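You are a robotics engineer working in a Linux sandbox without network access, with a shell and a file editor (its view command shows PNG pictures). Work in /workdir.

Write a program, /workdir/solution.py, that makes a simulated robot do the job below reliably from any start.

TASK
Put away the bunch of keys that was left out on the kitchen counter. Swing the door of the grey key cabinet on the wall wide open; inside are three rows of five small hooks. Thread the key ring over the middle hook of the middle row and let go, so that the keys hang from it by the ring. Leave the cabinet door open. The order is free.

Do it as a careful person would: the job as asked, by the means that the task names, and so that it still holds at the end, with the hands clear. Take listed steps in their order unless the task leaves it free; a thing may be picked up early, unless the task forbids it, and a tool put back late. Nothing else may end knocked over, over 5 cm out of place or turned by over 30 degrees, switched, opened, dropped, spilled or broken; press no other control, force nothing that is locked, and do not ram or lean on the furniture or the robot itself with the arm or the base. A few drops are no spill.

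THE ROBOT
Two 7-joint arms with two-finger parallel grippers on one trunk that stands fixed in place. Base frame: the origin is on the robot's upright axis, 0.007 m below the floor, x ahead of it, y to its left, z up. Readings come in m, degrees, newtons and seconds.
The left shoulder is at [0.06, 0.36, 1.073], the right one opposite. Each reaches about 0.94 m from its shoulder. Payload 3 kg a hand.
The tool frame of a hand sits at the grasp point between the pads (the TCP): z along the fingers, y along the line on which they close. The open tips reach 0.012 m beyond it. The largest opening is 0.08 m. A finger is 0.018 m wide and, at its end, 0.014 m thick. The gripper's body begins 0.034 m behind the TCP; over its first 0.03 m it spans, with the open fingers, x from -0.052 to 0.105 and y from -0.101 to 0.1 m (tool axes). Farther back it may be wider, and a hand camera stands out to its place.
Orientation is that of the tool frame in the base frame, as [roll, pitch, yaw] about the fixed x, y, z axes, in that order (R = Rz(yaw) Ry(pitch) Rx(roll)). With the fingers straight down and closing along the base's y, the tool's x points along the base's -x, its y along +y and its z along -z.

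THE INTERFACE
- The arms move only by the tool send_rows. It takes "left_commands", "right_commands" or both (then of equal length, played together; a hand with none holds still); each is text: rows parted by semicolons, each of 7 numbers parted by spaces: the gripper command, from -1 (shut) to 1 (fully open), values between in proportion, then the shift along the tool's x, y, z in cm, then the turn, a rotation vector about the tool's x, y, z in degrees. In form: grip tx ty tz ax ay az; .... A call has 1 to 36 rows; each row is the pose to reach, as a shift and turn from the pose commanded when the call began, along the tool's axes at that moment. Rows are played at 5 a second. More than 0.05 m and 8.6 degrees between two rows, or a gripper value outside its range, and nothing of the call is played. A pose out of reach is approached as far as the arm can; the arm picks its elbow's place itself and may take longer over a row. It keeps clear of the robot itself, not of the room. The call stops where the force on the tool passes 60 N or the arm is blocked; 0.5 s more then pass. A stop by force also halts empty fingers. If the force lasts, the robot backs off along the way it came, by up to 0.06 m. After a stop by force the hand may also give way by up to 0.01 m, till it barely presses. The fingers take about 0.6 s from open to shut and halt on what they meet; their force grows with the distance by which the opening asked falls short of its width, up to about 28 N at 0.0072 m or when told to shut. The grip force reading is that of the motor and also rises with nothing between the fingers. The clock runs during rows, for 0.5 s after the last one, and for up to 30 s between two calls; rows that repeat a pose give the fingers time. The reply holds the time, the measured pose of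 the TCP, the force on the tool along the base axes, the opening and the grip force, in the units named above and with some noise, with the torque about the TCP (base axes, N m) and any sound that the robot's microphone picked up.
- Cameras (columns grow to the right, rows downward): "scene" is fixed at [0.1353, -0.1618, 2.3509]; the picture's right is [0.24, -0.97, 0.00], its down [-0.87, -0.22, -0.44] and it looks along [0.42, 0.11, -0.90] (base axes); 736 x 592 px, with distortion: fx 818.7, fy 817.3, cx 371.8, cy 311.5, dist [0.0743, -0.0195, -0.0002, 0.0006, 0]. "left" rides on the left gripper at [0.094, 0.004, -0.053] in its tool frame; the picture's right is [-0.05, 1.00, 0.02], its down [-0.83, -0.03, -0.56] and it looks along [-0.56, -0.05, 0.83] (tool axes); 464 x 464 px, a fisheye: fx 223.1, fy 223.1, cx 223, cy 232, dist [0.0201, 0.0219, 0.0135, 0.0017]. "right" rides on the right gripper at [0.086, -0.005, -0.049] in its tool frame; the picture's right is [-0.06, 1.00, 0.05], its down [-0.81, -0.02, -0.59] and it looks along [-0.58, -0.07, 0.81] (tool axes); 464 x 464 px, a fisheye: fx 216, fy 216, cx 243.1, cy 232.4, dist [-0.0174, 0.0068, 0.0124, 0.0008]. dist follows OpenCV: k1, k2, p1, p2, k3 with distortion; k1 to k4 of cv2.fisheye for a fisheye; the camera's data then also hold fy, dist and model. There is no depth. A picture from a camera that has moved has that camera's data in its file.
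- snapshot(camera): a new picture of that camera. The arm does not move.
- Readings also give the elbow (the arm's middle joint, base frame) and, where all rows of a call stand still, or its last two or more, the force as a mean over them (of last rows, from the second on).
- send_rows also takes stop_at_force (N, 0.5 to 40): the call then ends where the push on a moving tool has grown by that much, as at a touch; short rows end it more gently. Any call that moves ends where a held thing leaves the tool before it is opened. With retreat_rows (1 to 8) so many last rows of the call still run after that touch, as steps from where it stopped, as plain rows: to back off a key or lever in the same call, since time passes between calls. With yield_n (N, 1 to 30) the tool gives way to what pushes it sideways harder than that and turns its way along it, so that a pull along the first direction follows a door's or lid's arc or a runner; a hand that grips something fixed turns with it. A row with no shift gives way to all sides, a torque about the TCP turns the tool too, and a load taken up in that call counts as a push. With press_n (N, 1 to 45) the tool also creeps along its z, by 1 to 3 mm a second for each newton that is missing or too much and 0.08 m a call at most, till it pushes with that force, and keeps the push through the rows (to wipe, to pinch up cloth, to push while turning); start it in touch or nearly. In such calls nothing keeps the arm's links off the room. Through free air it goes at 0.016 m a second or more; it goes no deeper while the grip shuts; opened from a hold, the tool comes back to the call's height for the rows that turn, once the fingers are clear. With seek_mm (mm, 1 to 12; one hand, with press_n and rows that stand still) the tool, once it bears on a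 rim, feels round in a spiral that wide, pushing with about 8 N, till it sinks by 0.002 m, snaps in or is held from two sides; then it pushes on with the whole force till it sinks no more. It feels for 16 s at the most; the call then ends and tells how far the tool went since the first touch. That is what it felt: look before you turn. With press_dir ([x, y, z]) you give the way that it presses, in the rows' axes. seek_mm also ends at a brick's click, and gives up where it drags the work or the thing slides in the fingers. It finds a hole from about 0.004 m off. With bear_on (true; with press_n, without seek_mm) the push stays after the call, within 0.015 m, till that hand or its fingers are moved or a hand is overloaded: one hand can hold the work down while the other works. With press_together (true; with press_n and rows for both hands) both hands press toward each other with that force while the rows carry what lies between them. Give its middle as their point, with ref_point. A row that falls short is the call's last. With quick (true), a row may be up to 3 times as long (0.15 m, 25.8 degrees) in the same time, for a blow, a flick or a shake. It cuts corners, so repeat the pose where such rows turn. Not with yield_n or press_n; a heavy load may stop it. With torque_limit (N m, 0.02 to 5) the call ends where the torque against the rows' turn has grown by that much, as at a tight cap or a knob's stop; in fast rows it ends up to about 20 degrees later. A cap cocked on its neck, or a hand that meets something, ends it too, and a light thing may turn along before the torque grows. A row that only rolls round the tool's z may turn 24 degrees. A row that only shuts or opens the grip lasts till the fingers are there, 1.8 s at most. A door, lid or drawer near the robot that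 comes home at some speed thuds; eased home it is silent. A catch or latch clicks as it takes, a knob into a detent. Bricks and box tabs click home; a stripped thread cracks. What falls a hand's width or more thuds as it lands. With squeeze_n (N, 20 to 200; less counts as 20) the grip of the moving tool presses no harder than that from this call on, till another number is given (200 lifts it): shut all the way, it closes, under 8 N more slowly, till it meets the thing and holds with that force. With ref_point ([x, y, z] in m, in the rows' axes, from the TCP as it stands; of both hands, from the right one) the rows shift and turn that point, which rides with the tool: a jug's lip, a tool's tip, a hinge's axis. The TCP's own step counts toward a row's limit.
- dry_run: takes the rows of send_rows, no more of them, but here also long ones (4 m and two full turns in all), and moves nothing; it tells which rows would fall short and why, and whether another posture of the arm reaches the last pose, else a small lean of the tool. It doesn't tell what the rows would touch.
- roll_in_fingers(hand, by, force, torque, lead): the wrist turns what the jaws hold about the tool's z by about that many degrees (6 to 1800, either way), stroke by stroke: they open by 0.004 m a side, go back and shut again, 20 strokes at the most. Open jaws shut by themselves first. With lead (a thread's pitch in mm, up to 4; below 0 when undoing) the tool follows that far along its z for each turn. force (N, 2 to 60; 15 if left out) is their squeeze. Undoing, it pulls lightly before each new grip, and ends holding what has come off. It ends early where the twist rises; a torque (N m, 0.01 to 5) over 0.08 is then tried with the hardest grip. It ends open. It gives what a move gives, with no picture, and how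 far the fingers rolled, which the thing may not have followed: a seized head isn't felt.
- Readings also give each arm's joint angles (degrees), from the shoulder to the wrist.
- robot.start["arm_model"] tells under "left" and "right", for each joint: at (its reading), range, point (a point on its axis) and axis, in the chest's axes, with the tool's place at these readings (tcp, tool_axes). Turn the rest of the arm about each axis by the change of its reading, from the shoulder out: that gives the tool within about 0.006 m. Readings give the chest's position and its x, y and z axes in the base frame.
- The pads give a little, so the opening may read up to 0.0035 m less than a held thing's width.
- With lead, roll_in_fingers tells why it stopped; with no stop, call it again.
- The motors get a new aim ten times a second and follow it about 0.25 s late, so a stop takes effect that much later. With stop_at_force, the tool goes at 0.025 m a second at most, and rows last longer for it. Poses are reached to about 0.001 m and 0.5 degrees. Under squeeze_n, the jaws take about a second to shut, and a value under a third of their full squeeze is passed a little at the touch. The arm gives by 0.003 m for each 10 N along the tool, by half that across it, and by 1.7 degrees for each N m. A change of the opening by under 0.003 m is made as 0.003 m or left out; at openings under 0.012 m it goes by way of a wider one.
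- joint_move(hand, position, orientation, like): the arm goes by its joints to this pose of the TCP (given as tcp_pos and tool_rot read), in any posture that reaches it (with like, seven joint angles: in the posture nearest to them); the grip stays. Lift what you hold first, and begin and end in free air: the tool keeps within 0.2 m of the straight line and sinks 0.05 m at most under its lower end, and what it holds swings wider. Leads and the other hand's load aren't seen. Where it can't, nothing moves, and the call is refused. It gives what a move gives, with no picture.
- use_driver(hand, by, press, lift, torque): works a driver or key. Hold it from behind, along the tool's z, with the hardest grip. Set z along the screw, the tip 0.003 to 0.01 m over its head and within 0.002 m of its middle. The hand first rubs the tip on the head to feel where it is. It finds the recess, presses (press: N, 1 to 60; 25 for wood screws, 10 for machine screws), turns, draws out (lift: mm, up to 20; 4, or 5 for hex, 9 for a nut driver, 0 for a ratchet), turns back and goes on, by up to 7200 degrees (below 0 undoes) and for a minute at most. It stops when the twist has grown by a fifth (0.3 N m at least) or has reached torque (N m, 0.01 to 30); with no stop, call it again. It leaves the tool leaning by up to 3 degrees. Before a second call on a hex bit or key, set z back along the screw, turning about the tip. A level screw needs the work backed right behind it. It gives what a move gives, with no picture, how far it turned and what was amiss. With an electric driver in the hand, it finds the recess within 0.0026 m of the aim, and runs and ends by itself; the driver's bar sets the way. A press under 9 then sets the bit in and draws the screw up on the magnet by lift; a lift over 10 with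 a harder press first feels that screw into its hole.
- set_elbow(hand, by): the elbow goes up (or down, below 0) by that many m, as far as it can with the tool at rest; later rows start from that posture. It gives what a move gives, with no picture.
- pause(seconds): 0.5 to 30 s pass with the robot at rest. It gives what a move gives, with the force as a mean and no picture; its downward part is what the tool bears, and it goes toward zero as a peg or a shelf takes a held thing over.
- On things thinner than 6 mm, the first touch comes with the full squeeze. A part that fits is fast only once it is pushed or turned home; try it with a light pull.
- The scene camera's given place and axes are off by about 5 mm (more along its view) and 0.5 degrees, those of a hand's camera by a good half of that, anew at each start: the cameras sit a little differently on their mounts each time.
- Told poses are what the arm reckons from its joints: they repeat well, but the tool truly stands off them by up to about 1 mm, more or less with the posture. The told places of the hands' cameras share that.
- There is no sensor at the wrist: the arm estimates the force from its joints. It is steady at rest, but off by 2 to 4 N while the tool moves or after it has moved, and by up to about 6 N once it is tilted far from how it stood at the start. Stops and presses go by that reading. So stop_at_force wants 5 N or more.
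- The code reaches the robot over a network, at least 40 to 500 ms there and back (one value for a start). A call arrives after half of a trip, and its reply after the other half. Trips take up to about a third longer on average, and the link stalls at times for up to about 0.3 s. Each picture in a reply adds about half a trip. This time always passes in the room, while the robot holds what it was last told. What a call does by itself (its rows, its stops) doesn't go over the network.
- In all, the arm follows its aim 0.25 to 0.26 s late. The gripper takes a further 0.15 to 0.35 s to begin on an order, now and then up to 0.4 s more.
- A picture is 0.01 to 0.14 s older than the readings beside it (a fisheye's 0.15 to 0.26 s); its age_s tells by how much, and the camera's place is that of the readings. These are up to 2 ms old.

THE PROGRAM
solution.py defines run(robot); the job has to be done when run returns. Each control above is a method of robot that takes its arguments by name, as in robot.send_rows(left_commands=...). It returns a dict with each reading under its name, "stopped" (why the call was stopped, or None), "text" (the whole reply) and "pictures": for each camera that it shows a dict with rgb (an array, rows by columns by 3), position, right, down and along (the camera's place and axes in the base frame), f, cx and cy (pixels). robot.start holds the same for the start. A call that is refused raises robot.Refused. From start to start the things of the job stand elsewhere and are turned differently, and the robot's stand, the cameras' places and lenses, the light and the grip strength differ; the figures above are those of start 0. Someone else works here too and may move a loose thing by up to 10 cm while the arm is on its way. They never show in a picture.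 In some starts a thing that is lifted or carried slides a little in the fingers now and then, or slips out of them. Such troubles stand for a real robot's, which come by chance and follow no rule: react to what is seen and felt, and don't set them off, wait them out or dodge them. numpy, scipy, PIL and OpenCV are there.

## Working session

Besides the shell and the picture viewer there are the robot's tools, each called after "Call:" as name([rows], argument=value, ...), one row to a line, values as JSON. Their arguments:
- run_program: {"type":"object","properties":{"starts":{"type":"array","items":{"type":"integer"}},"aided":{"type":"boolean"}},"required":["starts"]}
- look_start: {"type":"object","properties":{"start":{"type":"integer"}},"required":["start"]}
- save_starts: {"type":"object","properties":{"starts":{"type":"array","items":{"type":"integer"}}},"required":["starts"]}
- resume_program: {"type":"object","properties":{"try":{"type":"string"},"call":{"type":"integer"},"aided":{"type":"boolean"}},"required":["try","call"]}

Start 0 reads:
time: 0.0
left_tcp_pos: [0.446, 0.1901, 1.3857]
left_tool_rot: [-180.0, 0.0, 180.0]
left_wrist_force: [0.0, 0.0, 0.0]
left_ft_torque: [0.0, 0.0, 0.0]
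left_opening: 0.0801
left_grip_force: 0.1
left_joint angles: [13.8, -16.2, 7.5, 88.7, 2.2, 107.4, 21.7]
left_elbow: [0.048, 0.352, 1.3988]
right_tcp_pos: [0.2997, -0.1541, 1.4808]
right_tool_rot: [-180.0, -0.1, 179.9]
right_wrist_force: [0.0, 0.0, 0.0]
right_ft_torque: [0.0, 0.0, 0.0]
right_opening: 0.0801
right_grip_force: 0.1
right_joint angles: [31.0, -21.2, 5.7, 75.5, 2.5, 125.7, 37.9]
right_elbow: [0.024, -0.3721, 1.3969]
chest position: [-0.0001, -0.0, 1.0729]
chest axes: [[1.0, 0.0, 0.0], [0.0, 1.0, 0.0], [0.0, 0.0, 1.0]]
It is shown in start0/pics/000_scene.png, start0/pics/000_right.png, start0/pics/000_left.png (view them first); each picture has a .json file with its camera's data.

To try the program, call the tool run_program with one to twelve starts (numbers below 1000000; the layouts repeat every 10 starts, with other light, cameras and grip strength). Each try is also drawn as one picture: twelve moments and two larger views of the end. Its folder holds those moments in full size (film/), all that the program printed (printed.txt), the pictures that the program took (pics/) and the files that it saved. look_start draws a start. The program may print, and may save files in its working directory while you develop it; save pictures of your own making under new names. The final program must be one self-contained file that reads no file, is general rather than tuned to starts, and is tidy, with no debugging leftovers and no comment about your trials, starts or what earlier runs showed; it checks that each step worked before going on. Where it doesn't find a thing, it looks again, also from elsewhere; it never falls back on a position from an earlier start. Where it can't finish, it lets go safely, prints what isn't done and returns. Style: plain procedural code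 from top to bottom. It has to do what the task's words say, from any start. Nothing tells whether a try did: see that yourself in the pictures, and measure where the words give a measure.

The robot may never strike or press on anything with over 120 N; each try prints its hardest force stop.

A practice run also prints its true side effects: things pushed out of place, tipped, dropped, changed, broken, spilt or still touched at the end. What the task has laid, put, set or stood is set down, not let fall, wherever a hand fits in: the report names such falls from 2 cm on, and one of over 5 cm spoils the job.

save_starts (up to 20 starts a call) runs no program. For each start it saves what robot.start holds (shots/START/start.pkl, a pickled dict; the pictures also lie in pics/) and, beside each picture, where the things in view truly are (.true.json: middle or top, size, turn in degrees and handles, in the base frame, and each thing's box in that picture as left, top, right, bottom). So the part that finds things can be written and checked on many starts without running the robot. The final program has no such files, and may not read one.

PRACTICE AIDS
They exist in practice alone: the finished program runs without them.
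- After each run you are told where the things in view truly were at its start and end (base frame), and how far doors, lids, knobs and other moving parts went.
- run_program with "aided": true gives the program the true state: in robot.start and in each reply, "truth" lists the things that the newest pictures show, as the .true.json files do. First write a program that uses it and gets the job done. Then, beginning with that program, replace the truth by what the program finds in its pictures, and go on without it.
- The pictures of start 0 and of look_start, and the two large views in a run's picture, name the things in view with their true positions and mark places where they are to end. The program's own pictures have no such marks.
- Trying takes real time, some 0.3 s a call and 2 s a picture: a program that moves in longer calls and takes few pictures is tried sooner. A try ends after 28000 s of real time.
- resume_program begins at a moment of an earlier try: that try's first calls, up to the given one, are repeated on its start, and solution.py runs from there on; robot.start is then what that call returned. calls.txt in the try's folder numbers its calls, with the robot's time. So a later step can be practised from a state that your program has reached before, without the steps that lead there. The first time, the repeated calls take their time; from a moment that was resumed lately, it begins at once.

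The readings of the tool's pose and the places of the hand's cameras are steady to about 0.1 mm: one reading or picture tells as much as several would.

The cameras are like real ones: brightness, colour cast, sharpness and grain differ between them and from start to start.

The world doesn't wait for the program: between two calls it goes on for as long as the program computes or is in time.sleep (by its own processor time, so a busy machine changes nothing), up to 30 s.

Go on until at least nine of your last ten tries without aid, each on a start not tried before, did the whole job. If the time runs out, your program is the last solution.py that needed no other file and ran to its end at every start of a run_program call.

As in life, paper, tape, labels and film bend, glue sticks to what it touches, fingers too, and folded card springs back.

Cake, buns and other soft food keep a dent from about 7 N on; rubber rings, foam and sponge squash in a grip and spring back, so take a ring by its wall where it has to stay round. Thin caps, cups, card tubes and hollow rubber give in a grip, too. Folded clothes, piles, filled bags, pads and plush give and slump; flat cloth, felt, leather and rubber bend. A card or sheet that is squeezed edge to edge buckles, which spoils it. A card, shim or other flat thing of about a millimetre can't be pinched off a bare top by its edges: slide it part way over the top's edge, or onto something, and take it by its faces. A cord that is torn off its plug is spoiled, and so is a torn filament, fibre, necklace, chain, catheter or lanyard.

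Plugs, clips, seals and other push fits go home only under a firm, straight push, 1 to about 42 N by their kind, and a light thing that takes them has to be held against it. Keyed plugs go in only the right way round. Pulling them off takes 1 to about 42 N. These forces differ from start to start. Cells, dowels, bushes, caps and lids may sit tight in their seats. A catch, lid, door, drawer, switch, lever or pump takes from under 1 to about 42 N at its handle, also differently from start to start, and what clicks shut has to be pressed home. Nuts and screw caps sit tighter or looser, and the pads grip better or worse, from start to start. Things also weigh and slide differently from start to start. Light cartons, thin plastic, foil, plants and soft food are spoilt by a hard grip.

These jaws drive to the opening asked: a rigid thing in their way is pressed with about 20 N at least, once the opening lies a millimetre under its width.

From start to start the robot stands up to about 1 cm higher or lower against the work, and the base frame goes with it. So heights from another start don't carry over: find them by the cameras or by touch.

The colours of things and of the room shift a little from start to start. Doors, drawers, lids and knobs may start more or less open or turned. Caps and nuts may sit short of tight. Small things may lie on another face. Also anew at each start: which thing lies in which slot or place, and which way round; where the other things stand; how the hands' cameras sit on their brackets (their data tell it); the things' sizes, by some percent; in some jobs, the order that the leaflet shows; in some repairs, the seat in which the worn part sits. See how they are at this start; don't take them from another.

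```bash
cd /workdir; ls -laR . | head -50; cat start0/pics/*.json; nproc; python3 -c "import cv2, scipy, numpy; print(cv2.__version__, scipy.__version__, numpy.__version__)"; pip list 2>/dev/null
```

```text
.:
total 16
drwxr-xr-x  4 agent agent 4096 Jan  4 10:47 .
drwxr-xr-x 22 root  root  4096 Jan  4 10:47 ..
drwxr-xr-x  2 agent agent 4096 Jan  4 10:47 pics
drwxr-xr-x  3 agent agent 4096 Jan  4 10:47 start0

./pics:
total 8
drwxr-xr-x 2 agent agent 4096 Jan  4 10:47 .
drwxr-xr-x 4 agent agent 4096 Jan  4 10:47 ..

./start0:
total 12
drwxr-xr-x 3 agent agent 4096 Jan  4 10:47 .
drwxr-xr-x 4 agent agent 4096 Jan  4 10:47 ..
drwxr-xr-x 2 agent agent 4096 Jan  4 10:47 pics

./start0/pics:
total 1236
drwxr-xr-x 2 agent agent   4096 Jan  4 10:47 .
drwxr-xr-x 3 agent agent   4096 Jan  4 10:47 ..
-rw-r--r-- 1 agent agent    274 Jan  1  1970 000_left.json
-rw-r--r-- 1 agent agent 293477 Jan  1  1970 000_left.png
-rw-r--r-- 1 agent agent    277 Jan  1  1970 000_right.json
-rw-r--r-- 1 agent agent 303355 Jan  1  1970 000_right.png
-rw-r--r-- 1 agent agent    278 Jan  1  1970 000_scene.json
-rw-r--r-- 1 agent agent 641764 Jan  1  1970 000_scene.png
{"position": [0.3527, 0.1953, 1.4395], "right": [0.0491, 0.9986, -0.0213], "down": [0.826, -0.0286, 0.5628], "along": [0.5615, -0.0452, -0.8262], "f": 223.1, "cx": 223.0, "cy": 232.0, "fy": 223.1, "dist": [0.0201, 0.0219, 0.0135, 0.0017], "model": "fisheye", "age_s": 0.195}{"position": [0.2145, -0.1587, 1.5301], "right": [0.0556, 0.9974, -0.0465], "down": [0.8116, -0.0181, 0.5839], "along": [0.5815, -0.0701, -0.8105], "f": 216.0, "cx": 243.1, "cy": 232.4, "fy": 216.0, "dist": [-0.0174, 0.0068, 0.0124, 0.0008], "model": "fisheye", "age_s": 0.172}{"position": [0.1353, -0.1618, 2.3509], "right": [0.2442, -0.9697, 0.0], "down": [-0.8724, -0.2197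, -0.4367], "along": [0.4235, 0.1066, -0.8996], "f": 818.7, "cx": 371.8, "cy": 311.5, "fy": 817.3, "dist": [0.0743, -0.0195, -0.0002, 0.0006, 0], "model": "radial", "age_s": 0.123}2
4.12.0 1.16.1 2.3.5
```

View /workdir/start0/pics/000_scene.png

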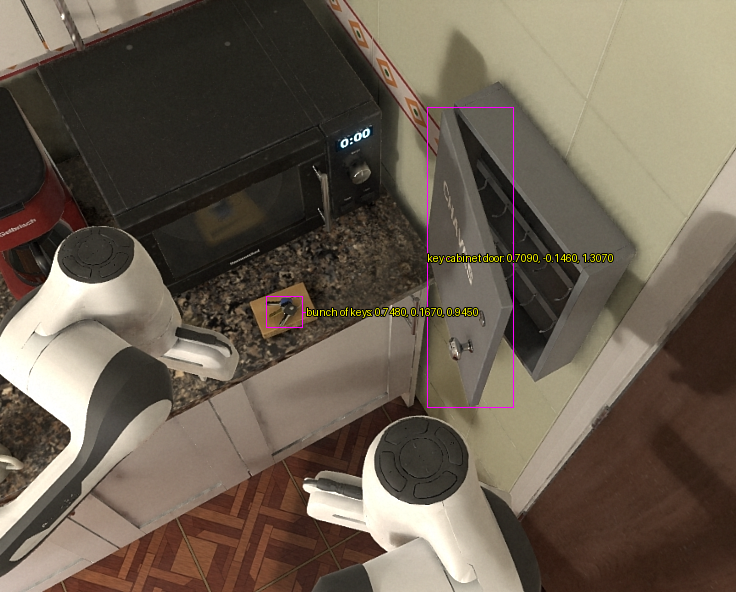

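View /workdir/start0/pics/000_right.png

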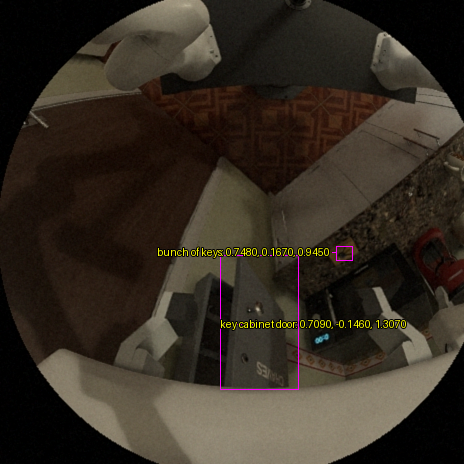

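View /workdir/start0/pics/000_left.png

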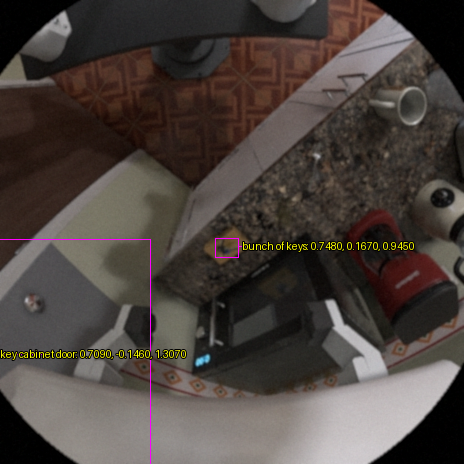

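Call:
save_starts(starts=[0,1,2,3,4,5,6,7,8,9,10,11,12,13,14,15,16,17,18,19])

```text
shots/0: start.pkl, pics/000_scene.true.json, pics/000_right.true.json, pics/000_left.true.json
shots/1: start.pkl, pics/000_scene.true.json, pics/000_right.true.json, pics/000_left.true.json
shots/2: start.pkl, pics/000_scene.true.json, pics/000_right.true.json, pics/000_left.true.json
shots/3: start.pkl, pics/000_scene.true.json, pics/000_right.true.json, pics/000_left.true.json
shots/4: start.pkl, pics/000_scene.true.json, pics/000_right.true.json, pics/000_left.true.json
shots/5: start.pkl, pics/000_scene.true.json, pics/000_right.true.json, pics/000_left.true.json
shots/6: start.pkl, pics/000_scene.true.json, pics/000_right.true.json, pics/000_left.true.json
shots/7: start.pkl, pics/000_scene.true.json, pics/000_right.true.json, pics/000_left.true.json
shots/8: start.pkl, pics/000_scene.true.json, pics/000_right.true.json, pics/000_left.true.json
shots/9: start.pkl, pics/000_scene.true.json, pics/000_right.true.json, pics/000_left.true.json
shots/10: start.pkl, pics/000_scene.true.json, pics/000_right.true.json, pics/000_left.true.json
shots/11: start.pkl, pics/000_scene.true.json, pics/000_right.true.json, pics/000_left.true.json
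shots/12: start.pkl, pics/000_scene.true.json, pics/000_right.true.json, pics/000_left.true.json
shots/13: start.pkl, pics/000_scene.true.json, pics/000_right.true.json, pics/000_left.true.json
shots/14: start.pkl, pics/000_scene.true.json, pics/000_right.true.json, pics/000_left.true.json
shots/15: start.pkl, pics/000_scene.true.json, pics/000_right.true.json, pics/000_left.true.json
shots/16: start.pkl, pics/000_scene.true.json, pics/000_right.true.json, pics/000_left.true.json
shots/17: start.pkl, pics/000_scene.true.json, pics/000_right.true.json, pics/000_left.true.json
shots/18: start.pkl, pics/000_scene.true.json, pics/000_right.true.json, pics/000_left.true.json
shots/19: start.pkl, pics/000_scene.true.json, pics/000_right.true.json, pics/000_left.true.json
```

```bash
cd /workdir; ls shots/0 shots/0/pics; for i in $(seq 0 19); do echo $i; cat shots/$i/pics/000_scene.true.json; echo; done; python3 -c "
import pickle
s=pickle.load(open('shots/0/start.pkl','rb'))
for k,v in s.items():
    if k!='pictures': print(k,v)
for k,v in s['pictures'].items():
    print(k,{a:(b if a!='rgb' else b.shape) for a,b in v.items()})
"
```

```text
shots/0:
pics
start.pkl

shots/0/pics:
000_left.json
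000_left.png
000_left.true.json
000_right.json
000_right.png
000_right.true.json
000_scene.json
000_scene.png
000_scene.true.json
0
{"time_s": 0.0, "things": [{"name": "key cabinet door", "centre": [0.709, -0.146, 1.307], "handles": [[0.603, -0.162, 1.271]], "moves": "turns", "axis": [0.0, 0.0, -1.0], "pivot": [0.841, -0.075, 1.307], "now": 18.2, "shut_open": [0.0, 105.0], "box": [427, 107, 513, 407]}, {"name": "bunch of keys", "centre": [0.748, 0.167, 0.945], "size": [0.07, 0.064, 0.007], "yaw": 134.0, "tilt": 0, "foot_top_z": [0.941, 0.948], "box": [266, 296, 302, 327]}, {"name": "middle third key hook", "top": [0.772, -0.218, 1.316], "size": [0.006, 0.009], "yaw": -136.0}]}
1
{"time_s": 0.0, "things": [{"name": "key cabinet door", "centre": [0.707, -0.155, 1.297], "handles": [[0.611, -0.204, 1.262]], "moves": "turns", "axis": [0.0, 0.0, -1.0], "pivot": [0.809, -0.044, 1.298], "now": 0.0, "shut_open": [0.0, 105.0], "box": [241, 86, 432, 303]}, {"name": "bunch of keys", "centre": [0.669, 0.251, 0.935], "size": [0.07, 0.064, 0.007], "yaw": 150.0, "tilt": 0, "foot_top_z": [0.931, 0.938], "box": [208, 502, 250, 542]}]}
2
{"time_s": 0.0, "things": [{"name": "key cabinet door", "centre": [0.714, -0.059, 1.301], "handles": [[0.61, -0.087, 1.265]], "moves": "turns", "axis": [0.0, 0.0, -1.0], "pivot": [0.837, 0.028, 1.301], "now": 14.3, "shut_open": [0.0, 105.0], "box": [421, 190, 624, 454]}, {"name": "bunch of keys", "centre": [0.737, 0.274, 0.938], "size": [0.07, 0.064, 0.007], "yaw": -38.0, "tilt": 0, "foot_top_z": [0.935, 0.942], "box": [381, 209, 417, 240]}, {"name": "middle third key hook", "top": [0.775, -0.119, 1.31], "size": [0.006, 0.009], "yaw": -133.0}]}
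3
{"time_s": 0.0, "things": [{"name": "key cabinet door", "centre": [0.699, -0.066, 1.294], "handles": [[0.594, -0.093, 1.258]], "moves": "turns", "axis": [0.0, 0.0, -1.0], "pivot": [0.822, 0.02, 1.294], "now": 19.4, "shut_open": [0.0, 105.0], "box": [465, 160, 643, 600]}, {"name": "bunch of keys", "centre": [0.659, 0.288, 0.931], "size": [0.07, 0.064, 0.007], "yaw": -64.0, "tilt": 0, "foot_top_z": [0.928, 0.935], "box": [358, 467, 402, 496]}]}
4
{"time_s": 0.0, "things": [{"name": "key cabinet door", "centre": [0.696, -0.281, 1.306], "handles": [[0.595, -0.32, 1.27]], "moves": "turns", "axis": [0.0, 0.0, -1.0], "pivot": [0.808, -0.181, 1.306], "now": 0.0, "shut_open": [0.0, 105.0], "box": [195, 81, 395, 294]}, {"name": "bunch of keys", "centre": [0.724, 0.113, 0.944], "size": [0.07, 0.064, 0.007], "yaw": 124.0, "tilt": 0, "foot_top_z": [0.94, 0.947], "box": [171, 488, 210, 526]}, {"name": "middle third key hook", "top": [0.727, -0.318, 1.315], "size": [0.006, 0.009], "yaw": -141.0}]}
5
{"time_s": 0.0, "things": [{"name": "key cabinet door", "centre": [0.683, -0.109, 1.306], "handles": [[0.576, -0.125, 1.27]], "moves": "turns", "axis": [0.0, 0.0, -1.0], "pivot": [0.814, -0.036, 1.306], "now": 15.3, "shut_open": [0.0, 105.0], "box": [442, 116, 535, 442]}, {"name": "bunch of keys", "centre": [0.724, 0.248, 0.944], "size": [0.07, 0.064, 0.007], "yaw": -34.0, "tilt": 0, "foot_top_z": [0.94, 0.947], "box": [303, 245, 338, 274]}, {"name": "middle third key hook", "top": [0.739, -0.176, 1.315], "size": [0.006, 0.009], "yaw": -139.0}]}
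6
{"time_s": 0.0, "things": [{"name": "key cabinet door", "centre": [0.662, -0.12, 1.291], "handles": [[0.555, -0.135, 1.255]], "moves": "turns", "axis": [0.0, 0.0, -1.0], "pivot": [0.794, -0.049, 1.291], "now": 16.6, "shut_open": [0.0, 105.0], "box": [433, 161, 621, 566]}, {"name": "bunch of keys", "centre": [0.696, 0.243, 0.928], "size": [0.07, 0.064, 0.007], "yaw": 130.0, "tilt": 0, "foot_top_z": [0.925, 0.932], "box": [296, 267, 341, 302]}, {"name": "middle third key hook", "top": [0.72, -0.19, 1.299], "size": [0.006, 0.009], "yaw": -138.0}]}
7
{"time_s": 0.0, "things": [{"name": "key cabinet door", "centre": [0.695, -0.189, 1.305], "handles": [[0.601, -0.241, 1.269]], "moves": "turns", "axis": [0.0, 0.0, -1.0], "pivot": [0.794, -0.076, 1.305], "now": 0.0, "shut_open": [0.0, 105.0], "box": [181, 85, 398, 351]}, {"name": "bunch of keys", "centre": [0.767, 0.076, 0.943], "size": [0.07, 0.064, 0.007], "yaw": 134.0, "tilt": 0, "foot_top_z": [0.939, 0.946], "box": [178, 498, 223, 539]}, {"name": "middle third key hook", "top": [0.73, -0.222, 1.314], "size": [0.006, 0.009], "yaw": -134.0}]}
8
{"time_s": 0.0, "things": [{"name": "key cabinet door", "centre": [0.627, 0.384, 1.307], "handles": [[0.56, 0.299, 1.272]], "moves": "turns", "axis": [0.0, 0.0, -1.0], "pivot": [0.673, 0.527, 1.308], "now": 18.4, "shut_open": [0.0, 105.0], "box": [470, 43, 573, 441]}, {"name": "bunch of keys", "centre": [0.534, 0.64, 0.945], "size": [0.07, 0.064, 0.007], "yaw": -174.0, "tilt": 0, "foot_top_z": [0.941, 0.948], "box": [328, 262, 370, 295]}, {"name": "middle third key hook", "top": [0.722, 0.376, 1.316], "size": [0.006, 0.009], "yaw": -92.0}]}
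9
{"time_s": 0.0, "things": [{"name": "key cabinet door", "centre": [0.706, -0.168, 1.307], "handles": [[0.598, -0.174, 1.271]], "moves": "turns", "axis": [0.0, 0.0, -1.0], "pivot": [0.844, -0.108, 1.307], "now": 20.4, "shut_open": [0.0, 105.0], "box": [381, 140, 531, 595]}, {"name": "bunch of keys", "centre": [0.818, 0.085, 0.945], "size": [0.07, 0.064, 0.007], "yaw": 118.0, "tilt": 0, "foot_top_z": [0.941, 0.948], "box": [336, 437, 382, 465]}, {"name": "middle third key hook", "top": [0.768, -0.248, 1.316], "size": [0.006, 0.009], "yaw": -139.0}]}
10
{"time_s": 0.0, "things": [{"name": "key cabinet door", "centre": [0.709, -0.146, 1.307], "handles": [[0.603, -0.162, 1.271]], "moves": "turns", "axis": [0.0, 0.0, -1.0], "pivot": [0.841, -0.075, 1.307], "now": 18.2, "shut_open": [0.0, 105.0], "box": [387, 172, 466, 323]}, {"name": "bunch of keys", "centre": [0.748, 0.167, 0.945], "size": [0.07, 0.064, 0.007], "yaw": 134.0, "tilt": 0, "foot_top_z": [0.941, 0.948], "box": [309, 336, 328, 348]}, {"name": "middle third key hook", "top": [0.772, -0.218, 1.316], "size": [0.006, 0.009], "yaw": -136.0}]}
11
{"time_s": 0.0, "things": [{"name": "key cabinet door", "centre": [0.707, -0.155, 1.297], "handles": [[0.611, -0.204, 1.262]], "moves": "turns", "axis": [0.0, 0.0, -1.0], "pivot": [0.809, -0.044, 1.298], "now": 0.0, "shut_open": [0.0, 105.0], "box": [313, 97, 515, 269]}, {"name": "bunch of keys", "centre": [0.669, 0.251, 0.935], "size": [0.07, 0.064, 0.007], "yaw": 150.0, "tilt": 0, "foot_top_z": [0.931, 0.938], "box": [253, 457, 289, 495]}]}
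12
{"time_s": 0.0, "things": [{"name": "key cabinet door", "centre": [0.714, -0.059, 1.301], "handles": [[0.61, -0.087, 1.265]], "moves": "turns", "axis": [0.0, 0.0, -1.0], "pivot": [0.837, 0.028, 1.301], "now": 14.3, "shut_open": [0.0, 105.0], "box": [271, 407, 568, 553]}, {"name": "bunch of keys", "centre": [0.737, 0.274, 0.938], "size": [0.07, 0.064, 0.007], "yaw": -38.0, "tilt": 0, "foot_top_z": [0.935, 0.942], "box": [527, 331, 561, 367]}]}
13
{"time_s": 0.0, "things": [{"name": "key cabinet door", "centre": [0.699, -0.066, 1.294], "handles": [[0.594, -0.093, 1.258]], "moves": "turns", "axis": [0.0, 0.0, -1.0], "pivot": [0.822, 0.02, 1.294], "now": 19.4, "shut_open": [0.0, 105.0], "box": [465, 106, 586, 500]}, {"name": "bunch of keys", "centre": [0.659, 0.288, 0.931], "size": [0.07, 0.064, 0.007], "yaw": -64.0, "tilt": 0, "foot_top_z": [0.928, 0.935], "box": [336, 518, 381, 538]}]}
14
{"time_s": 0.0, "things": [{"name": "key cabinet door", "centre": [0.696, -0.281, 1.306], "handles": [[0.595, -0.32, 1.27]], "moves": "turns", "axis": [0.0, 0.0, -1.0], "pivot": [0.808, -0.181, 1.306], "now": 0.0, "shut_open": [0.0, 105.0], "box": [188, 79, 373, 310]}, {"name": "bunch of keys", "centre": [0.724, 0.113, 0.944], "size": [0.07, 0.064, 0.007], "yaw": 124.0, "tilt": 0, "foot_top_z": [0.94, 0.947], "box": [251, 492, 286, 534]}, {"name": "middle third key hook", "top": [0.727, -0.318, 1.315], "size": [0.006, 0.009], "yaw": -141.0}]}
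15
{"time_s": 0.0, "things": [{"name": "key cabinet door", "centre": [0.683, -0.109, 1.306], "handles": [[0.576, -0.125, 1.27]], "moves": "turns", "axis": [0.0, 0.0, -1.0], "pivot": [0.814, -0.036, 1.306], "now": 15.3, "shut_open": [0.0, 105.0], "box": [413, 122, 517, 463]}, {"name": "bunch of keys", "centre": [0.724, 0.248, 0.944], "size": [0.07, 0.064, 0.007], "yaw": -34.0, "tilt": 0, "foot_top_z": [0.94, 0.947], "box": [273, 255, 309, 285]}, {"name": "middle third key hook", "top": [0.739, -0.177, 1.315], "size": [0.006, 0.009], "yaw": -139.0}]}
16
{"time_s": 0.0, "things": [{"name": "key cabinet door", "centre": [0.662, -0.119, 1.291], "handles": [[0.555, -0.135, 1.255]], "moves": "turns", "axis": [0.0, 0.0, -1.0], "pivot": [0.794, -0.049, 1.291], "now": 16.6, "shut_open": [0.0, 105.0], "box": [464, 197, 692, 550]}, {"name": "bunch of keys", "centre": [0.696, 0.243, 0.928], "size": [0.07, 0.064, 0.007], "yaw": 130.0, "tilt": 0, "foot_top_z": [0.925, 0.932], "box": [363, 261, 407, 295]}, {"name": "middle third key hook", "top": [0.72, -0.19, 1.299], "size": [0.006, 0.009], "yaw": -138.0}]}
17
{"time_s": 0.0, "things": [{"name": "key cabinet door", "centre": [0.695, -0.189, 1.305], "handles": [[0.601, -0.241, 1.269]], "moves": "turns", "axis": [0.0, 0.0, -1.0], "pivot": [0.794, -0.076, 1.305], "now": 0.0, "shut_open": [0.0, 105.0], "box": [218, 97, 415, 329]}, {"name": "bunch of keys", "centre": [0.767, 0.076, 0.943], "size": [0.07, 0.064, 0.007], "yaw": 134.0, "tilt": 0, "foot_top_z": [0.939, 0.946], "box": [221, 454, 258, 491]}]}
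18
{"time_s": 0.0, "things": [{"name": "key cabinet door", "centre": [0.627, 0.384, 1.307], "handles": [[0.56, 0.299, 1.272]], "moves": "turns", "axis": [0.0, 0.0, -1.0], "pivot": [0.673, 0.527, 1.308], "now": 18.4, "shut_open": [0.0, 105.0], "box": [347, 204, 435, 358]}, {"name": "bunch of keys", "centre": [0.533, 0.64, 0.945], "size": [0.07, 0.064, 0.007], "yaw": -174.0, "tilt": 0, "foot_top_z": [0.941, 0.948], "box": [286, 374, 306, 387]}]}
19
{"time_s": 0.0, "things": [{"name": "key cabinet door", "centre": [0.706, -0.168, 1.307], "handles": [[0.598, -0.174, 1.271]], "moves": "turns", "axis": [0.0, 0.0, -1.0], "pivot": [0.844, -0.108, 1.307], "now": 20.4, "shut_open": [0.0, 105.0], "box": [381, 204, 462, 441]}, {"name": "bunch of keys", "centre": [0.818, 0.085, 0.945], "size": [0.07, 0.064, 0.007], "yaw": 118.0, "tilt": 0, "foot_top_z": [0.941, 0.948], "box": [360, 369, 388, 385]}, {"name": "middle third key hook", "top": [0.768, -0.248, 1.316], "size": [0.006, 0.009], "yaw": -139.0}]}
stopped None
text time: 0.0
left_tcp_pos: [0.446, 0.1901, 1.3857]
left_tool_rot: [-180.0, 0.0, 180.0]
left_wrist_force: [0.0, 0.0, 0.0]
left_ft_torque: [0.0, 0.0, 0.0]
left_opening: 0.0801
left_grip_force: 0.1
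left_joint angles: [13.8, -16.2, 7.5, 88.7, 2.2, 107.4, 21.7]
left_elbow: [0.048, 0.352, 1.3988]
right_tcp_pos: [0.2997, -0.1541, 1.4808]
right_tool_rot: [-180.0, -0.1, 179.9]
right_wrist_force: [0.0, 0.0, 0.0]
right_ft_torque: [0.0, 0.0, 0.0]
right_opening: 0.0801
right_grip_force: 0.1
right_joint angles: [31.0, -21.2, 5.7, 75.5, 2.5, 125.7, 37.9]
right_elbow: [0.024, -0.3721, 1.3969]
chest position: [-0.0001, -0.0, 1.0729]
chest axes: [[1.0, 0.0, 0.0], [0.0, 1.0, 0.0], [0.0, 0.0, 1.0]]
time 0.0
left_tcp_pos [0.446, 0.1901, 1.3857]
left_tool_rot [-180.0, 0.0, 180.0]
left_wrist_force [0.0, 0.0, 0.0]
left_ft_torque [0.0, 0.0, 0.0]
left_opening 0.0801
left_grip_force 0.1
left_joint angles [13.8, -16.2, 7.5, 88.7, 2.2, 107.4, 21.7]
left_elbow [0.048, 0.352, 1.3988]
right_tcp_pos [0.2997, -0.1541, 1.4808]
right_tool_rot [-180.0, -0.1, 179.9]
right_wrist_force [0.0, 0.0, 0.0]
right_ft_torque [0.0, 0.0, 0.0]
right_opening 0.0801
right_grip_force 0.1
right_joint angles [31.0, -21.2, 5.7, 75.5, 2.5, 125.7, 37.9]
right_elbow [0.024, -0.3721, 1.3969]
chest position [-0.0001, -0.0, 1.0729]
chest axes [[1.0, 0.0, 0.0], [0.0, 1.0, 0.0], [0.0, 0.0, 1.0]]
arm_model {'left': {'at': [13.78, -16.22, 7.53, 88.68, 2.19, 107.39, 21.66], 'range': [[-164.0, 164.0], [-99.0, 99.0], [-164.0, 164.0], [6.0, 174.0], [-164.0, 164.0], [-33.0, 179.0], [-209.0, 119.0]], 'point': [[0.06, 0.36, 0.0], [0.06, 0.36, 0.0], [-0.0257, 0.381, 0.3034], [0.0479, 0.3518, 0.3263], [0.3644, 0.2227, 0.5197], [0.3644, 0.2227, 0.5197], [0.4462, 0.1902, 0.4127]], 'axis': [[0.0, 0.0, -1.0], [0.2382, 0.9712, 0.0], [0.2714, -0.0666, -0.9602], [0.3583, 0.9329, 0.0366], [-0.8868, 0.3524, -0.299], [0.3692, 0.9293, 0.0001], [-0.0001, 0.0, 1.0]], 'slides': [False, False, False, False, False, False, False], 'tcp': [0.4462, 0.1902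, 0.3127], 'tool_axes': [[-1.0, 0.0002, -0.0001], [0.0002, 1.0, 0.0], [0.0001, 0.0, -1.0]]}, 'right': {'at': [30.99, -21.18, 5.67, 75.45, 2.54, 125.68, 37.9], 'range': [[-164.0, 164.0], [-99.0, 99.0], [-164.0, 164.0], [6.0, 174.0], [-164.0, 164.0], [-33.0, 179.0], [-209.0, 119.0]], 'point': [[0.06, -0.36, 0.0], [0.06, -0.36, 0.0], [-0.0379, -0.4188, 0.2947], [0.0235, -0.3724, 0.3243], [0.2302, -0.2078, 0.6149], [0.2302, -0.2078, 0.6149], [0.2997, -0.1539, 0.5078]], 'axis': [[0.0, 0.0, 1.0], [-0.515, 0.8572, 0.0], [-0.3097, -0.1861, 0.9324], [-0.5915, 0.8055, -0.0357], [0.6428, 0.4978, 0.5823], [-0.6124, 0.7905, 0.0003], [-0.0012, -0.0006, -1.0]], 'slides': [False, False, False, False, False, False, False], 'tcp': [0.2995, -0.154, 0.4078], 'tool_axes': [[-1.0, 0.0024, 0.0012], [0.0024, 1.0, -0.0006], [-0.0012, -0.0006, -1.0]]}}
scene {'position': array([ 0.1353, -0.1618,  2.3509]), 'right': array([ 0.2442, -0.9697,  0.    ]), 'down': array([-0.8724, -0.2197, -0.4367]), 'along': array([ 0.4235,  0.1066, -0.8996]), 'f': 818.7, 'cx': 371.8, 'cy': 311.5, 'fy': 817.3, 'dist': array([ 0.0743, -0.0195, -0.0002,  0.0006,  0.    ]), 'model': 'radial', 'age_s': 0.123, 'rgb': (592, 736, 3)}
right {'position': array([ 0.2145, -0.1587,  1.5301]), 'right': array([ 0.0556,  0.9974, -0.0465]), 'down': array([ 0.8116, -0.0181,  0.5839]), 'along': array([ 0.5815, -0.0701, -0.8105]), 'f': 216.0, 'cx': 243.1, 'cy': 232.4, 'fy': 216.0, 'dist': array([-0.0174,  0.0068,  0.0124,  0.0008]), 'model': 'fisheye', 'age_s': 0.172, 'rgb': (464, 464, 3)}
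left {'position': array([0.3527, 0.1953, 1.4395]), 'right': array([ 0.0491,  0.9986, -0.0213]), 'down': array([ 0.826 , -0.0286,  0.5628]), 'along': array([ 0.5615, -0.0452, -0.8262]), 'f': 223.1, 'cx': 223.0, 'cy': 232.0, 'fy': 223.1, 'dist': array([0.0201, 0.0219, 0.0135, 0.0017]), 'model': 'fisheye', 'age_s': 0.195, 'rgb': (464, 464, 3)}
```

```bash
cd /workdir; mkdir -p v; python3 -c "
import cv2,numpy as np
ims=[cv2.imread(f'shots/{i}/pics/000_scene.png') for i in range(20)]
for k in range(0,20,6):
    g=ims[k:k+6]
    while len(g)<6: g.append(g[0]*0)
    cv2.imwrite(f'v/sc{k}.png',np.vstack([np.hstack(g[:3]),np.hstack(g[3:])]))
"
```

```text
(no output)
```

View /workdir/v/sc0.png

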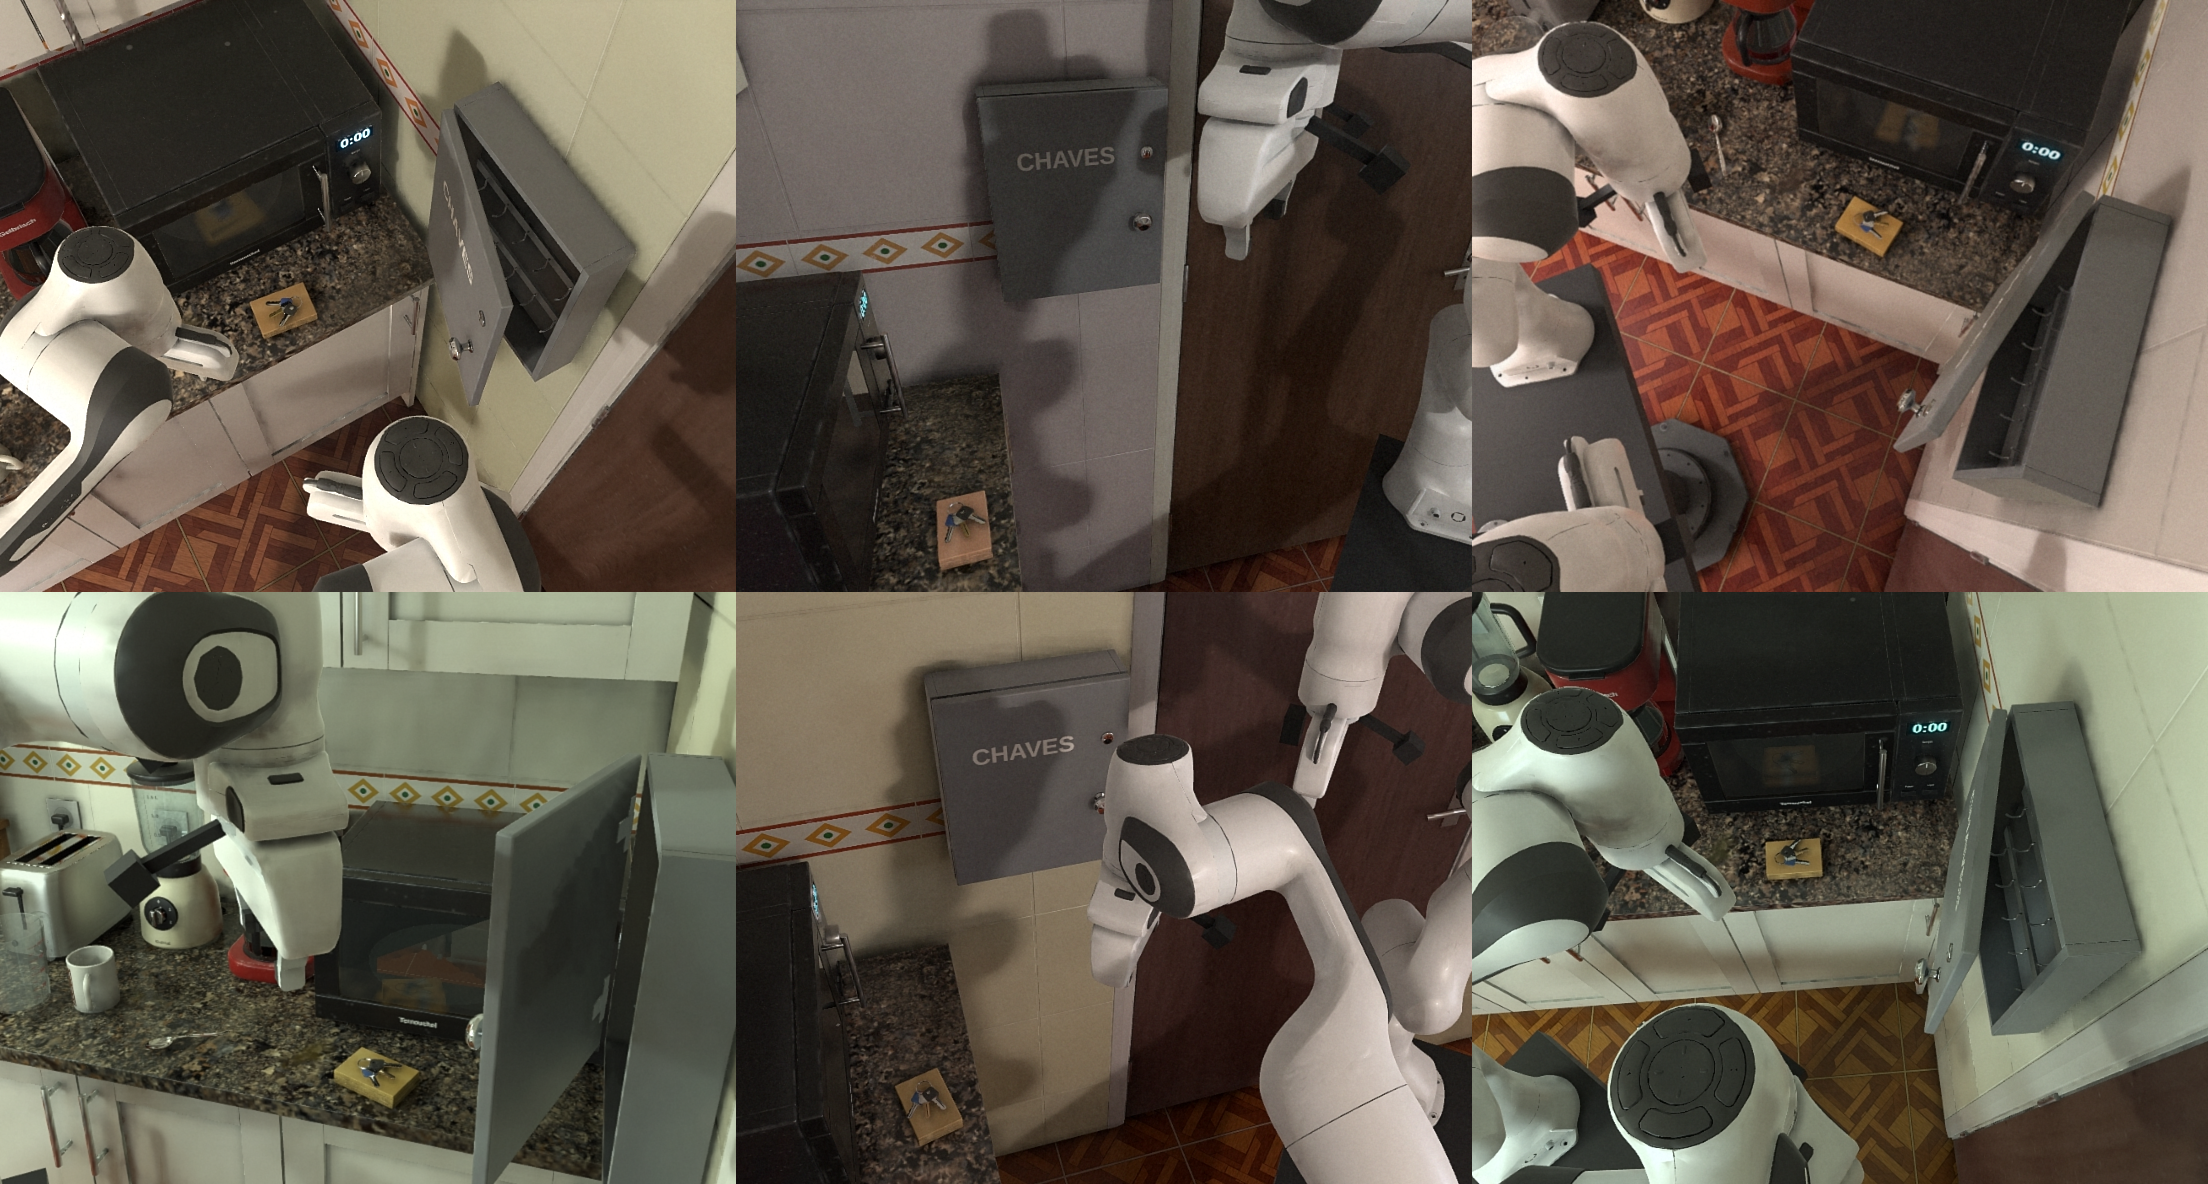

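View /workdir/v/sc6.png

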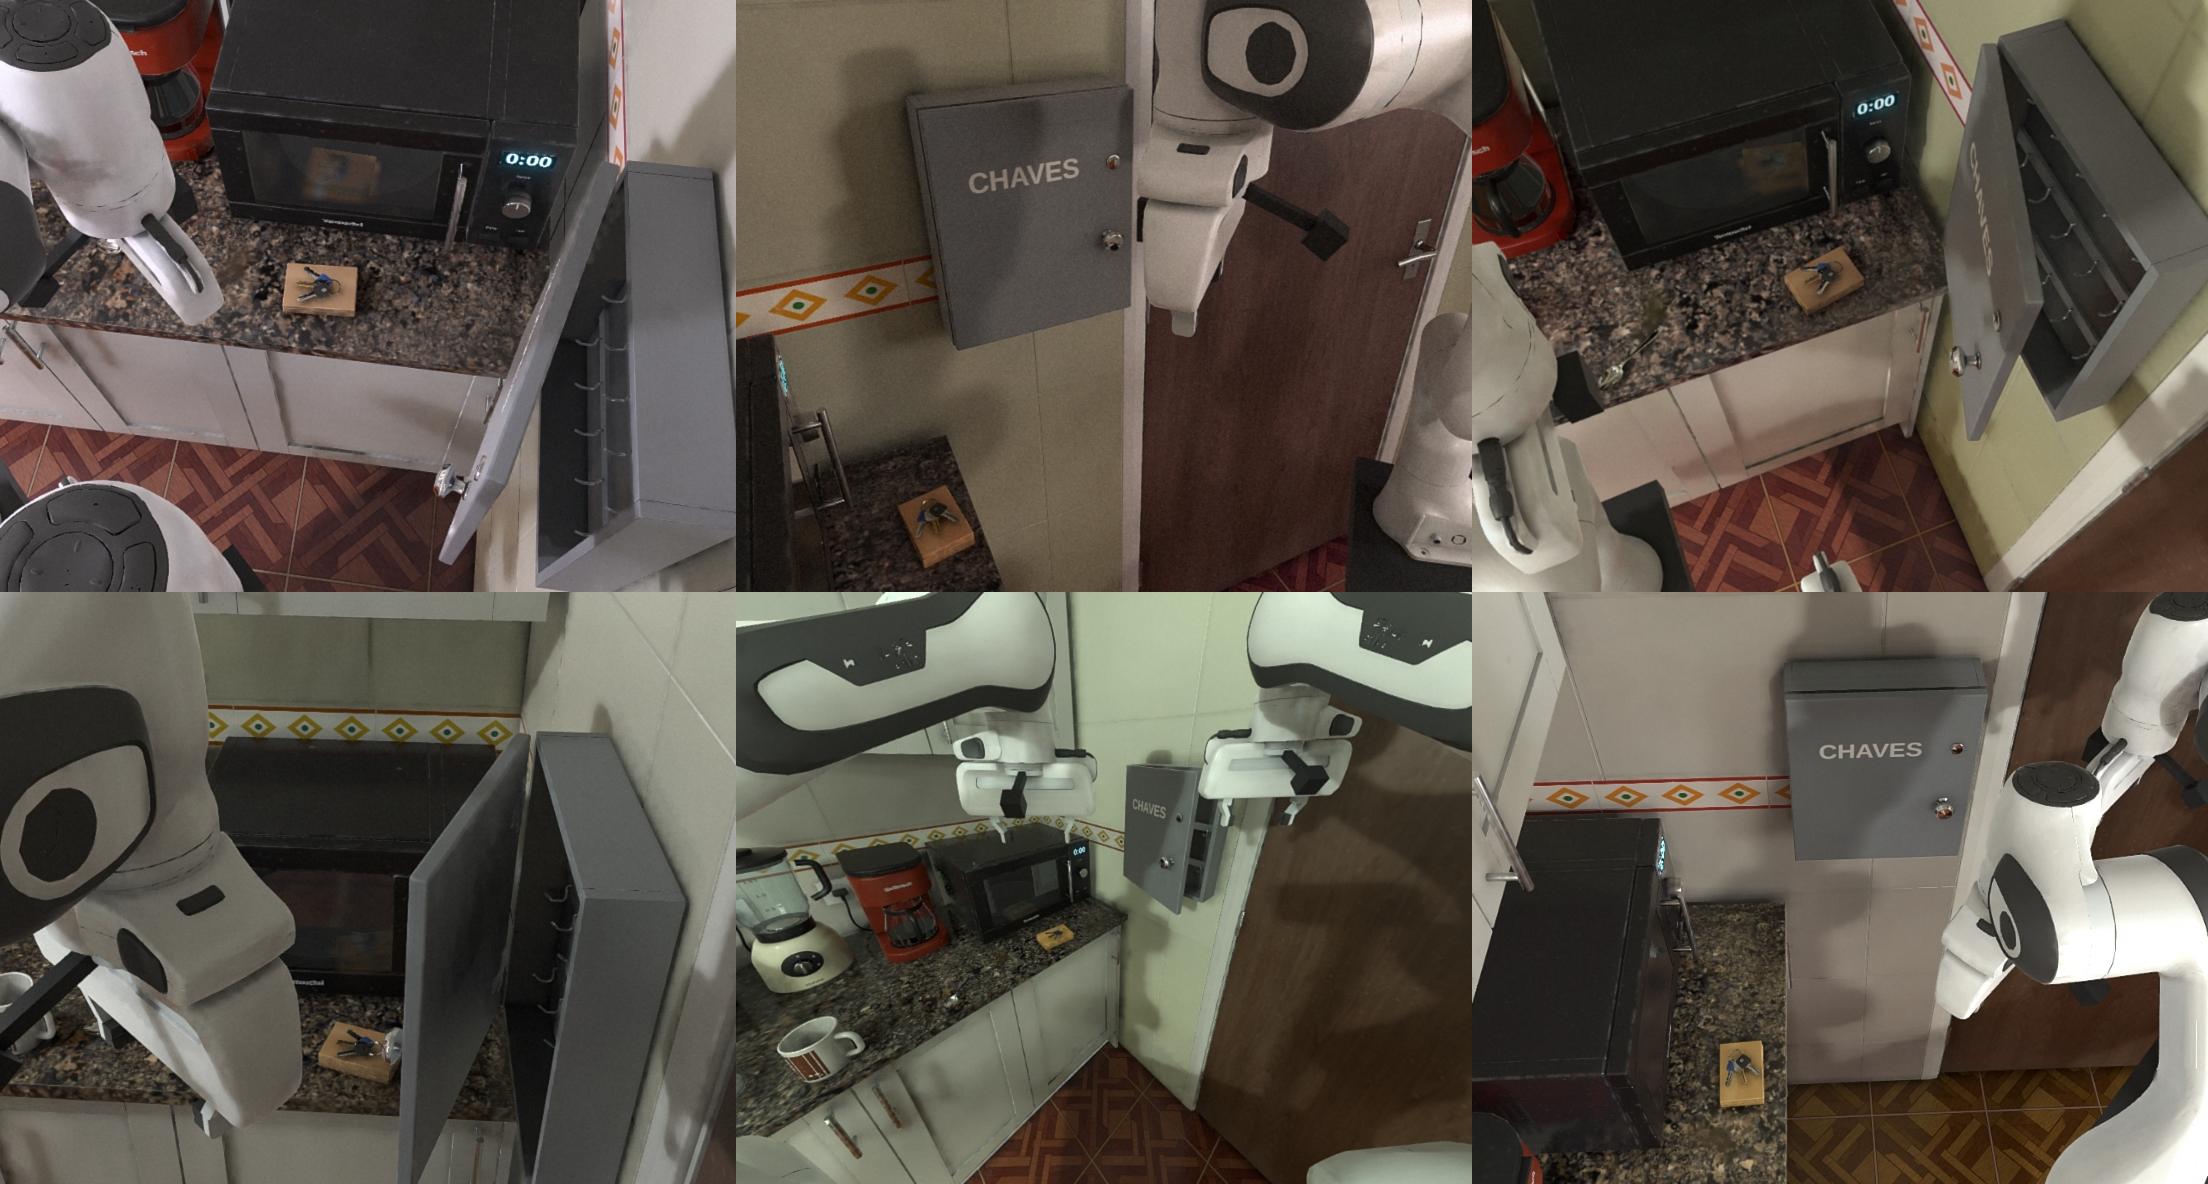

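```bash
cd /workdir; python3 -c "
import cv2,numpy as np,pickle
for cam in ['left','right']:
    ims=[cv2.imread(f'shots/{i}/pics/000_{cam}.png') for i in range(12)]
    cv2.imwrite(f'v/{cam}.png',np.vstack([np.hstack(ims[k:k+4]) for k in range(0,12,4)]))
np.set_printoptions(precision=3,suppress=True,linewidth=200)
for i in range(20):
    s=pickle.load(open(f'shots/{i}/start.pkl','rb'))
    p=s['pictures']
    print(i,s['left_tcp_pos'],s['left_tool_rot'],s['right_tcp_pos'],s['right_tool_rot'],s['chest position'],p['scene']['position'],p['scene']['f'],p['scene']['rgb'].shape,p['left']['f'],p['left']['rgb'].shape,p['left']['model'],p['right']['f'],p['right']['model'])
"
```

```text
0 [0.446, 0.1901, 1.3857] [-180.0, 0.0, 180.0] [0.2997, -0.1541, 1.4808] [-180.0, -0.1, 179.9] [-0.0001, -0.0, 1.0729] [ 0.135 -0.162  2.351] 818.7 (592, 736, 3) 223.1 (464, 464, 3) fisheye 216.0 fisheye
1 [0.305, 0.1413, 1.4662] [-180.0, 0.0, -180.0] [0.3793, -0.1568, 1.4177] [179.9, 0.0, 179.9] [-0.0, 0.0, 1.073] [0.163 0.635 1.692] 591.8 (592, 736, 3) 205.5 (464, 464, 3) fisheye 204.4 fisheye
2 [0.4316, 0.2212, 1.3796] [179.9, 0.0, -180.0] [0.3076, -0.1346, 1.4527] [180.0, 0.0, -180.0] [-0.0002, -0.0001, 1.0729] [ 0.485 -0.146  2.087] 638.0 (592, 736, 3) 237.9 (464, 464, 3) fisheye 234.2 fisheye
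3 [0.4517, 0.177, 1.4132] [179.9, 0.0, 180.0] [0.3944, -0.1131, 1.4038] [-180.0, 0.0, -180.0] [-0.0001, -0.0001, 1.0731] [ 0.26  -0.624  1.679] 786.7 (592, 736, 3) 222.6 (464, 464, 3) fisheye 202.7 fisheye
4 [0.4073, 0.0516, 1.3844] [-180.0, 0.0, -180.0] [0.2683, -0.202, 1.5037] [-180.0, 0.0, -180.0] [0.0001, 0.0002, 1.0729] [0.22  0.681 2.101] 818.7 (592, 736, 3) 221.8 (464, 464, 3) fisheye 227.2 fisheye
5 [0.4569, 0.1627, 1.3841] [179.8, -0.1, 180.0] [0.3175, -0.1072, 1.4581] [180.0, 0.1, -179.9] [-0.0, 0.0002, 1.0732] [ 0.33  -0.2    2.049] 631.6 (592, 736, 3) 234.9 (464, 464, 3) fisheye 227.9 fisheye
6 [0.4563, 0.1644, 1.401] [180.0, 0.0, 180.0] [0.3115, -0.1261, 1.4537] [-180.0, 0.0, 179.9] [-0.0, -0.0001, 1.0731] [ 0.357 -0.222  2.041] 818.7 (592, 736, 3) 223.6 (464, 464, 3) fisheye 222.0 fisheye
7 [0.3894, 0.1292, 1.4221] [180.0, 0.1, 179.9] [0.4484, -0.2739, 1.4161] [180.0, 0.0, 180.0] [0.0, -0.0001, 1.0729] [0.289 0.603 1.696] 649.7 (592, 736, 3) 205.0 (464, 464, 3) fisheye 204.5 fisheye
8 [0.1825, 0.2821, 1.5016] [-180.0, 0.0, 180.0] [0.3346, 0.0293, 1.3861] [180.0, 0.0, -179.9] [0.0, 0.0, 1.073] [0.303 0.037 2.046] 778.1 (592, 736, 3) 216.2 (464, 464, 3) fisheye 234.1 fisheye
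9 [0.4634, 0.1417, 1.3854] [179.9, -0.1, -180.0] [0.3421, -0.2269, 1.4681] [-180.0, 0.0, 180.0] [0.0001, -0.0, 1.0729] [ 0.175 -0.547  1.811] 835.1 (592, 736, 3) 212.7 (464, 464, 3) fisheye 215.8 fisheye
10 [0.3957, 0.1092, 1.4077] [180.0, 0.0, -180.0] [0.4093, -0.2616, 1.4295] [180.0, 0.1, 179.8] [0.0, -0.0001, 1.073] [-0.069 -0.001  1.542] 273.5 (592, 736, 3) 217.8 (464, 464, 3) fisheye 220.2 fisheye
11 [0.3083, 0.1335, 1.4785] [-180.0, 0.0, 180.0] [0.3571, -0.2021, 1.4633] [-179.9, 0.1, -179.9] [0.0001, 0.0, 1.073] [0.129 0.6   2.211] 794.6 (592, 736, 3) 214.3 (464, 464, 3) fisheye 235.3 fisheye
12 [0.3688, 0.1807, 1.4554] [-180.0, 0.0, 180.0] [0.3897, -0.1286, 1.4183] [180.0, 0.0, 180.0] [-0.0001, 0.0, 1.0732] [ 0.632 -0.043  2.087] 594.9 (592, 736, 3) 207.8 (464, 464, 3) fisheye 240.3 fisheye
13 [0.4243, 0.2358, 1.4097] [-180.0, 0.0, -180.0] [0.4568, -0.1641, 1.3726] [-180.0, 0.0, 180.0] [-0.0001, 0.0002, 1.073] [ 0.142 -0.698  1.348] 754.5 (592, 736, 3) 221.9 (464, 464, 3) fisheye 230.1 fisheye
14 [0.3939, 0.1173, 1.4066] [180.0, -0.1, -179.9] [0.4222, -0.2392, 1.4336] [-180.0, 0.0, 180.0] [0.0001, -0.0001, 1.0729] [0.496 0.453 1.896] 538.4 (592, 736, 3) 211.0 (464, 464, 3) fisheye 228.4 fisheye
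15 [0.4613, 0.1513, 1.3849] [-180.0, 0.0, -179.9] [0.3191, -0.1051, 1.4666] [-180.0, 0.0, -180.0] [0.0001, -0.0, 1.073] [ 0.328 -0.212  2.046] 658.7 (592, 736, 3) 229.4 (464, 464, 3) fisheye 223.9 fisheye
16 [0.3213, 0.0975, 1.4407] [-180.0, 0.0, 180.0] [0.4266, -0.2303, 1.4324] [180.0, 0.0, -179.9] [-0.0002, -0.0001, 1.0731] [ 0.39  -0.224  2.048] 810.6 (592, 736, 3) 219.0 (464, 464, 3) fisheye 199.1 fisheye
17 [0.4011, 0.0889, 1.3833] [-180.0, -0.1, -180.0] [0.3698, -0.1777, 1.4546] [179.9, 0.1, -179.9] [-0.0001, -0.0001, 1.0731] [0.26  0.709 2.105] 794.6 (592, 736, 3) 230.8 (464, 464, 3) fisheye 231.6 fisheye
18 [0.3056, 0.3764, 1.4575] [179.9, 0.1, 179.9] [0.3332, 0.0383, 1.415] [-180.0, -0.1, 180.0] [-0.0001, -0.0001, 1.0731] [-0.079  0.045  1.551] 305.0 (592, 736, 3) 226.2 (464, 464, 3) fisheye 219.0 fisheye
19 [0.3161, 0.1131, 1.4587] [-180.0, 0.0, 179.9] [0.3605, -0.1966, 1.444] [-180.0, 0.0, -180.0] [0.0002, -0.0, 1.0732] [-0.229 -0.984  2.224] 818.7 (592, 736, 3) 209.8 (464, 464, 3) fisheye 236.0 fisheye
```

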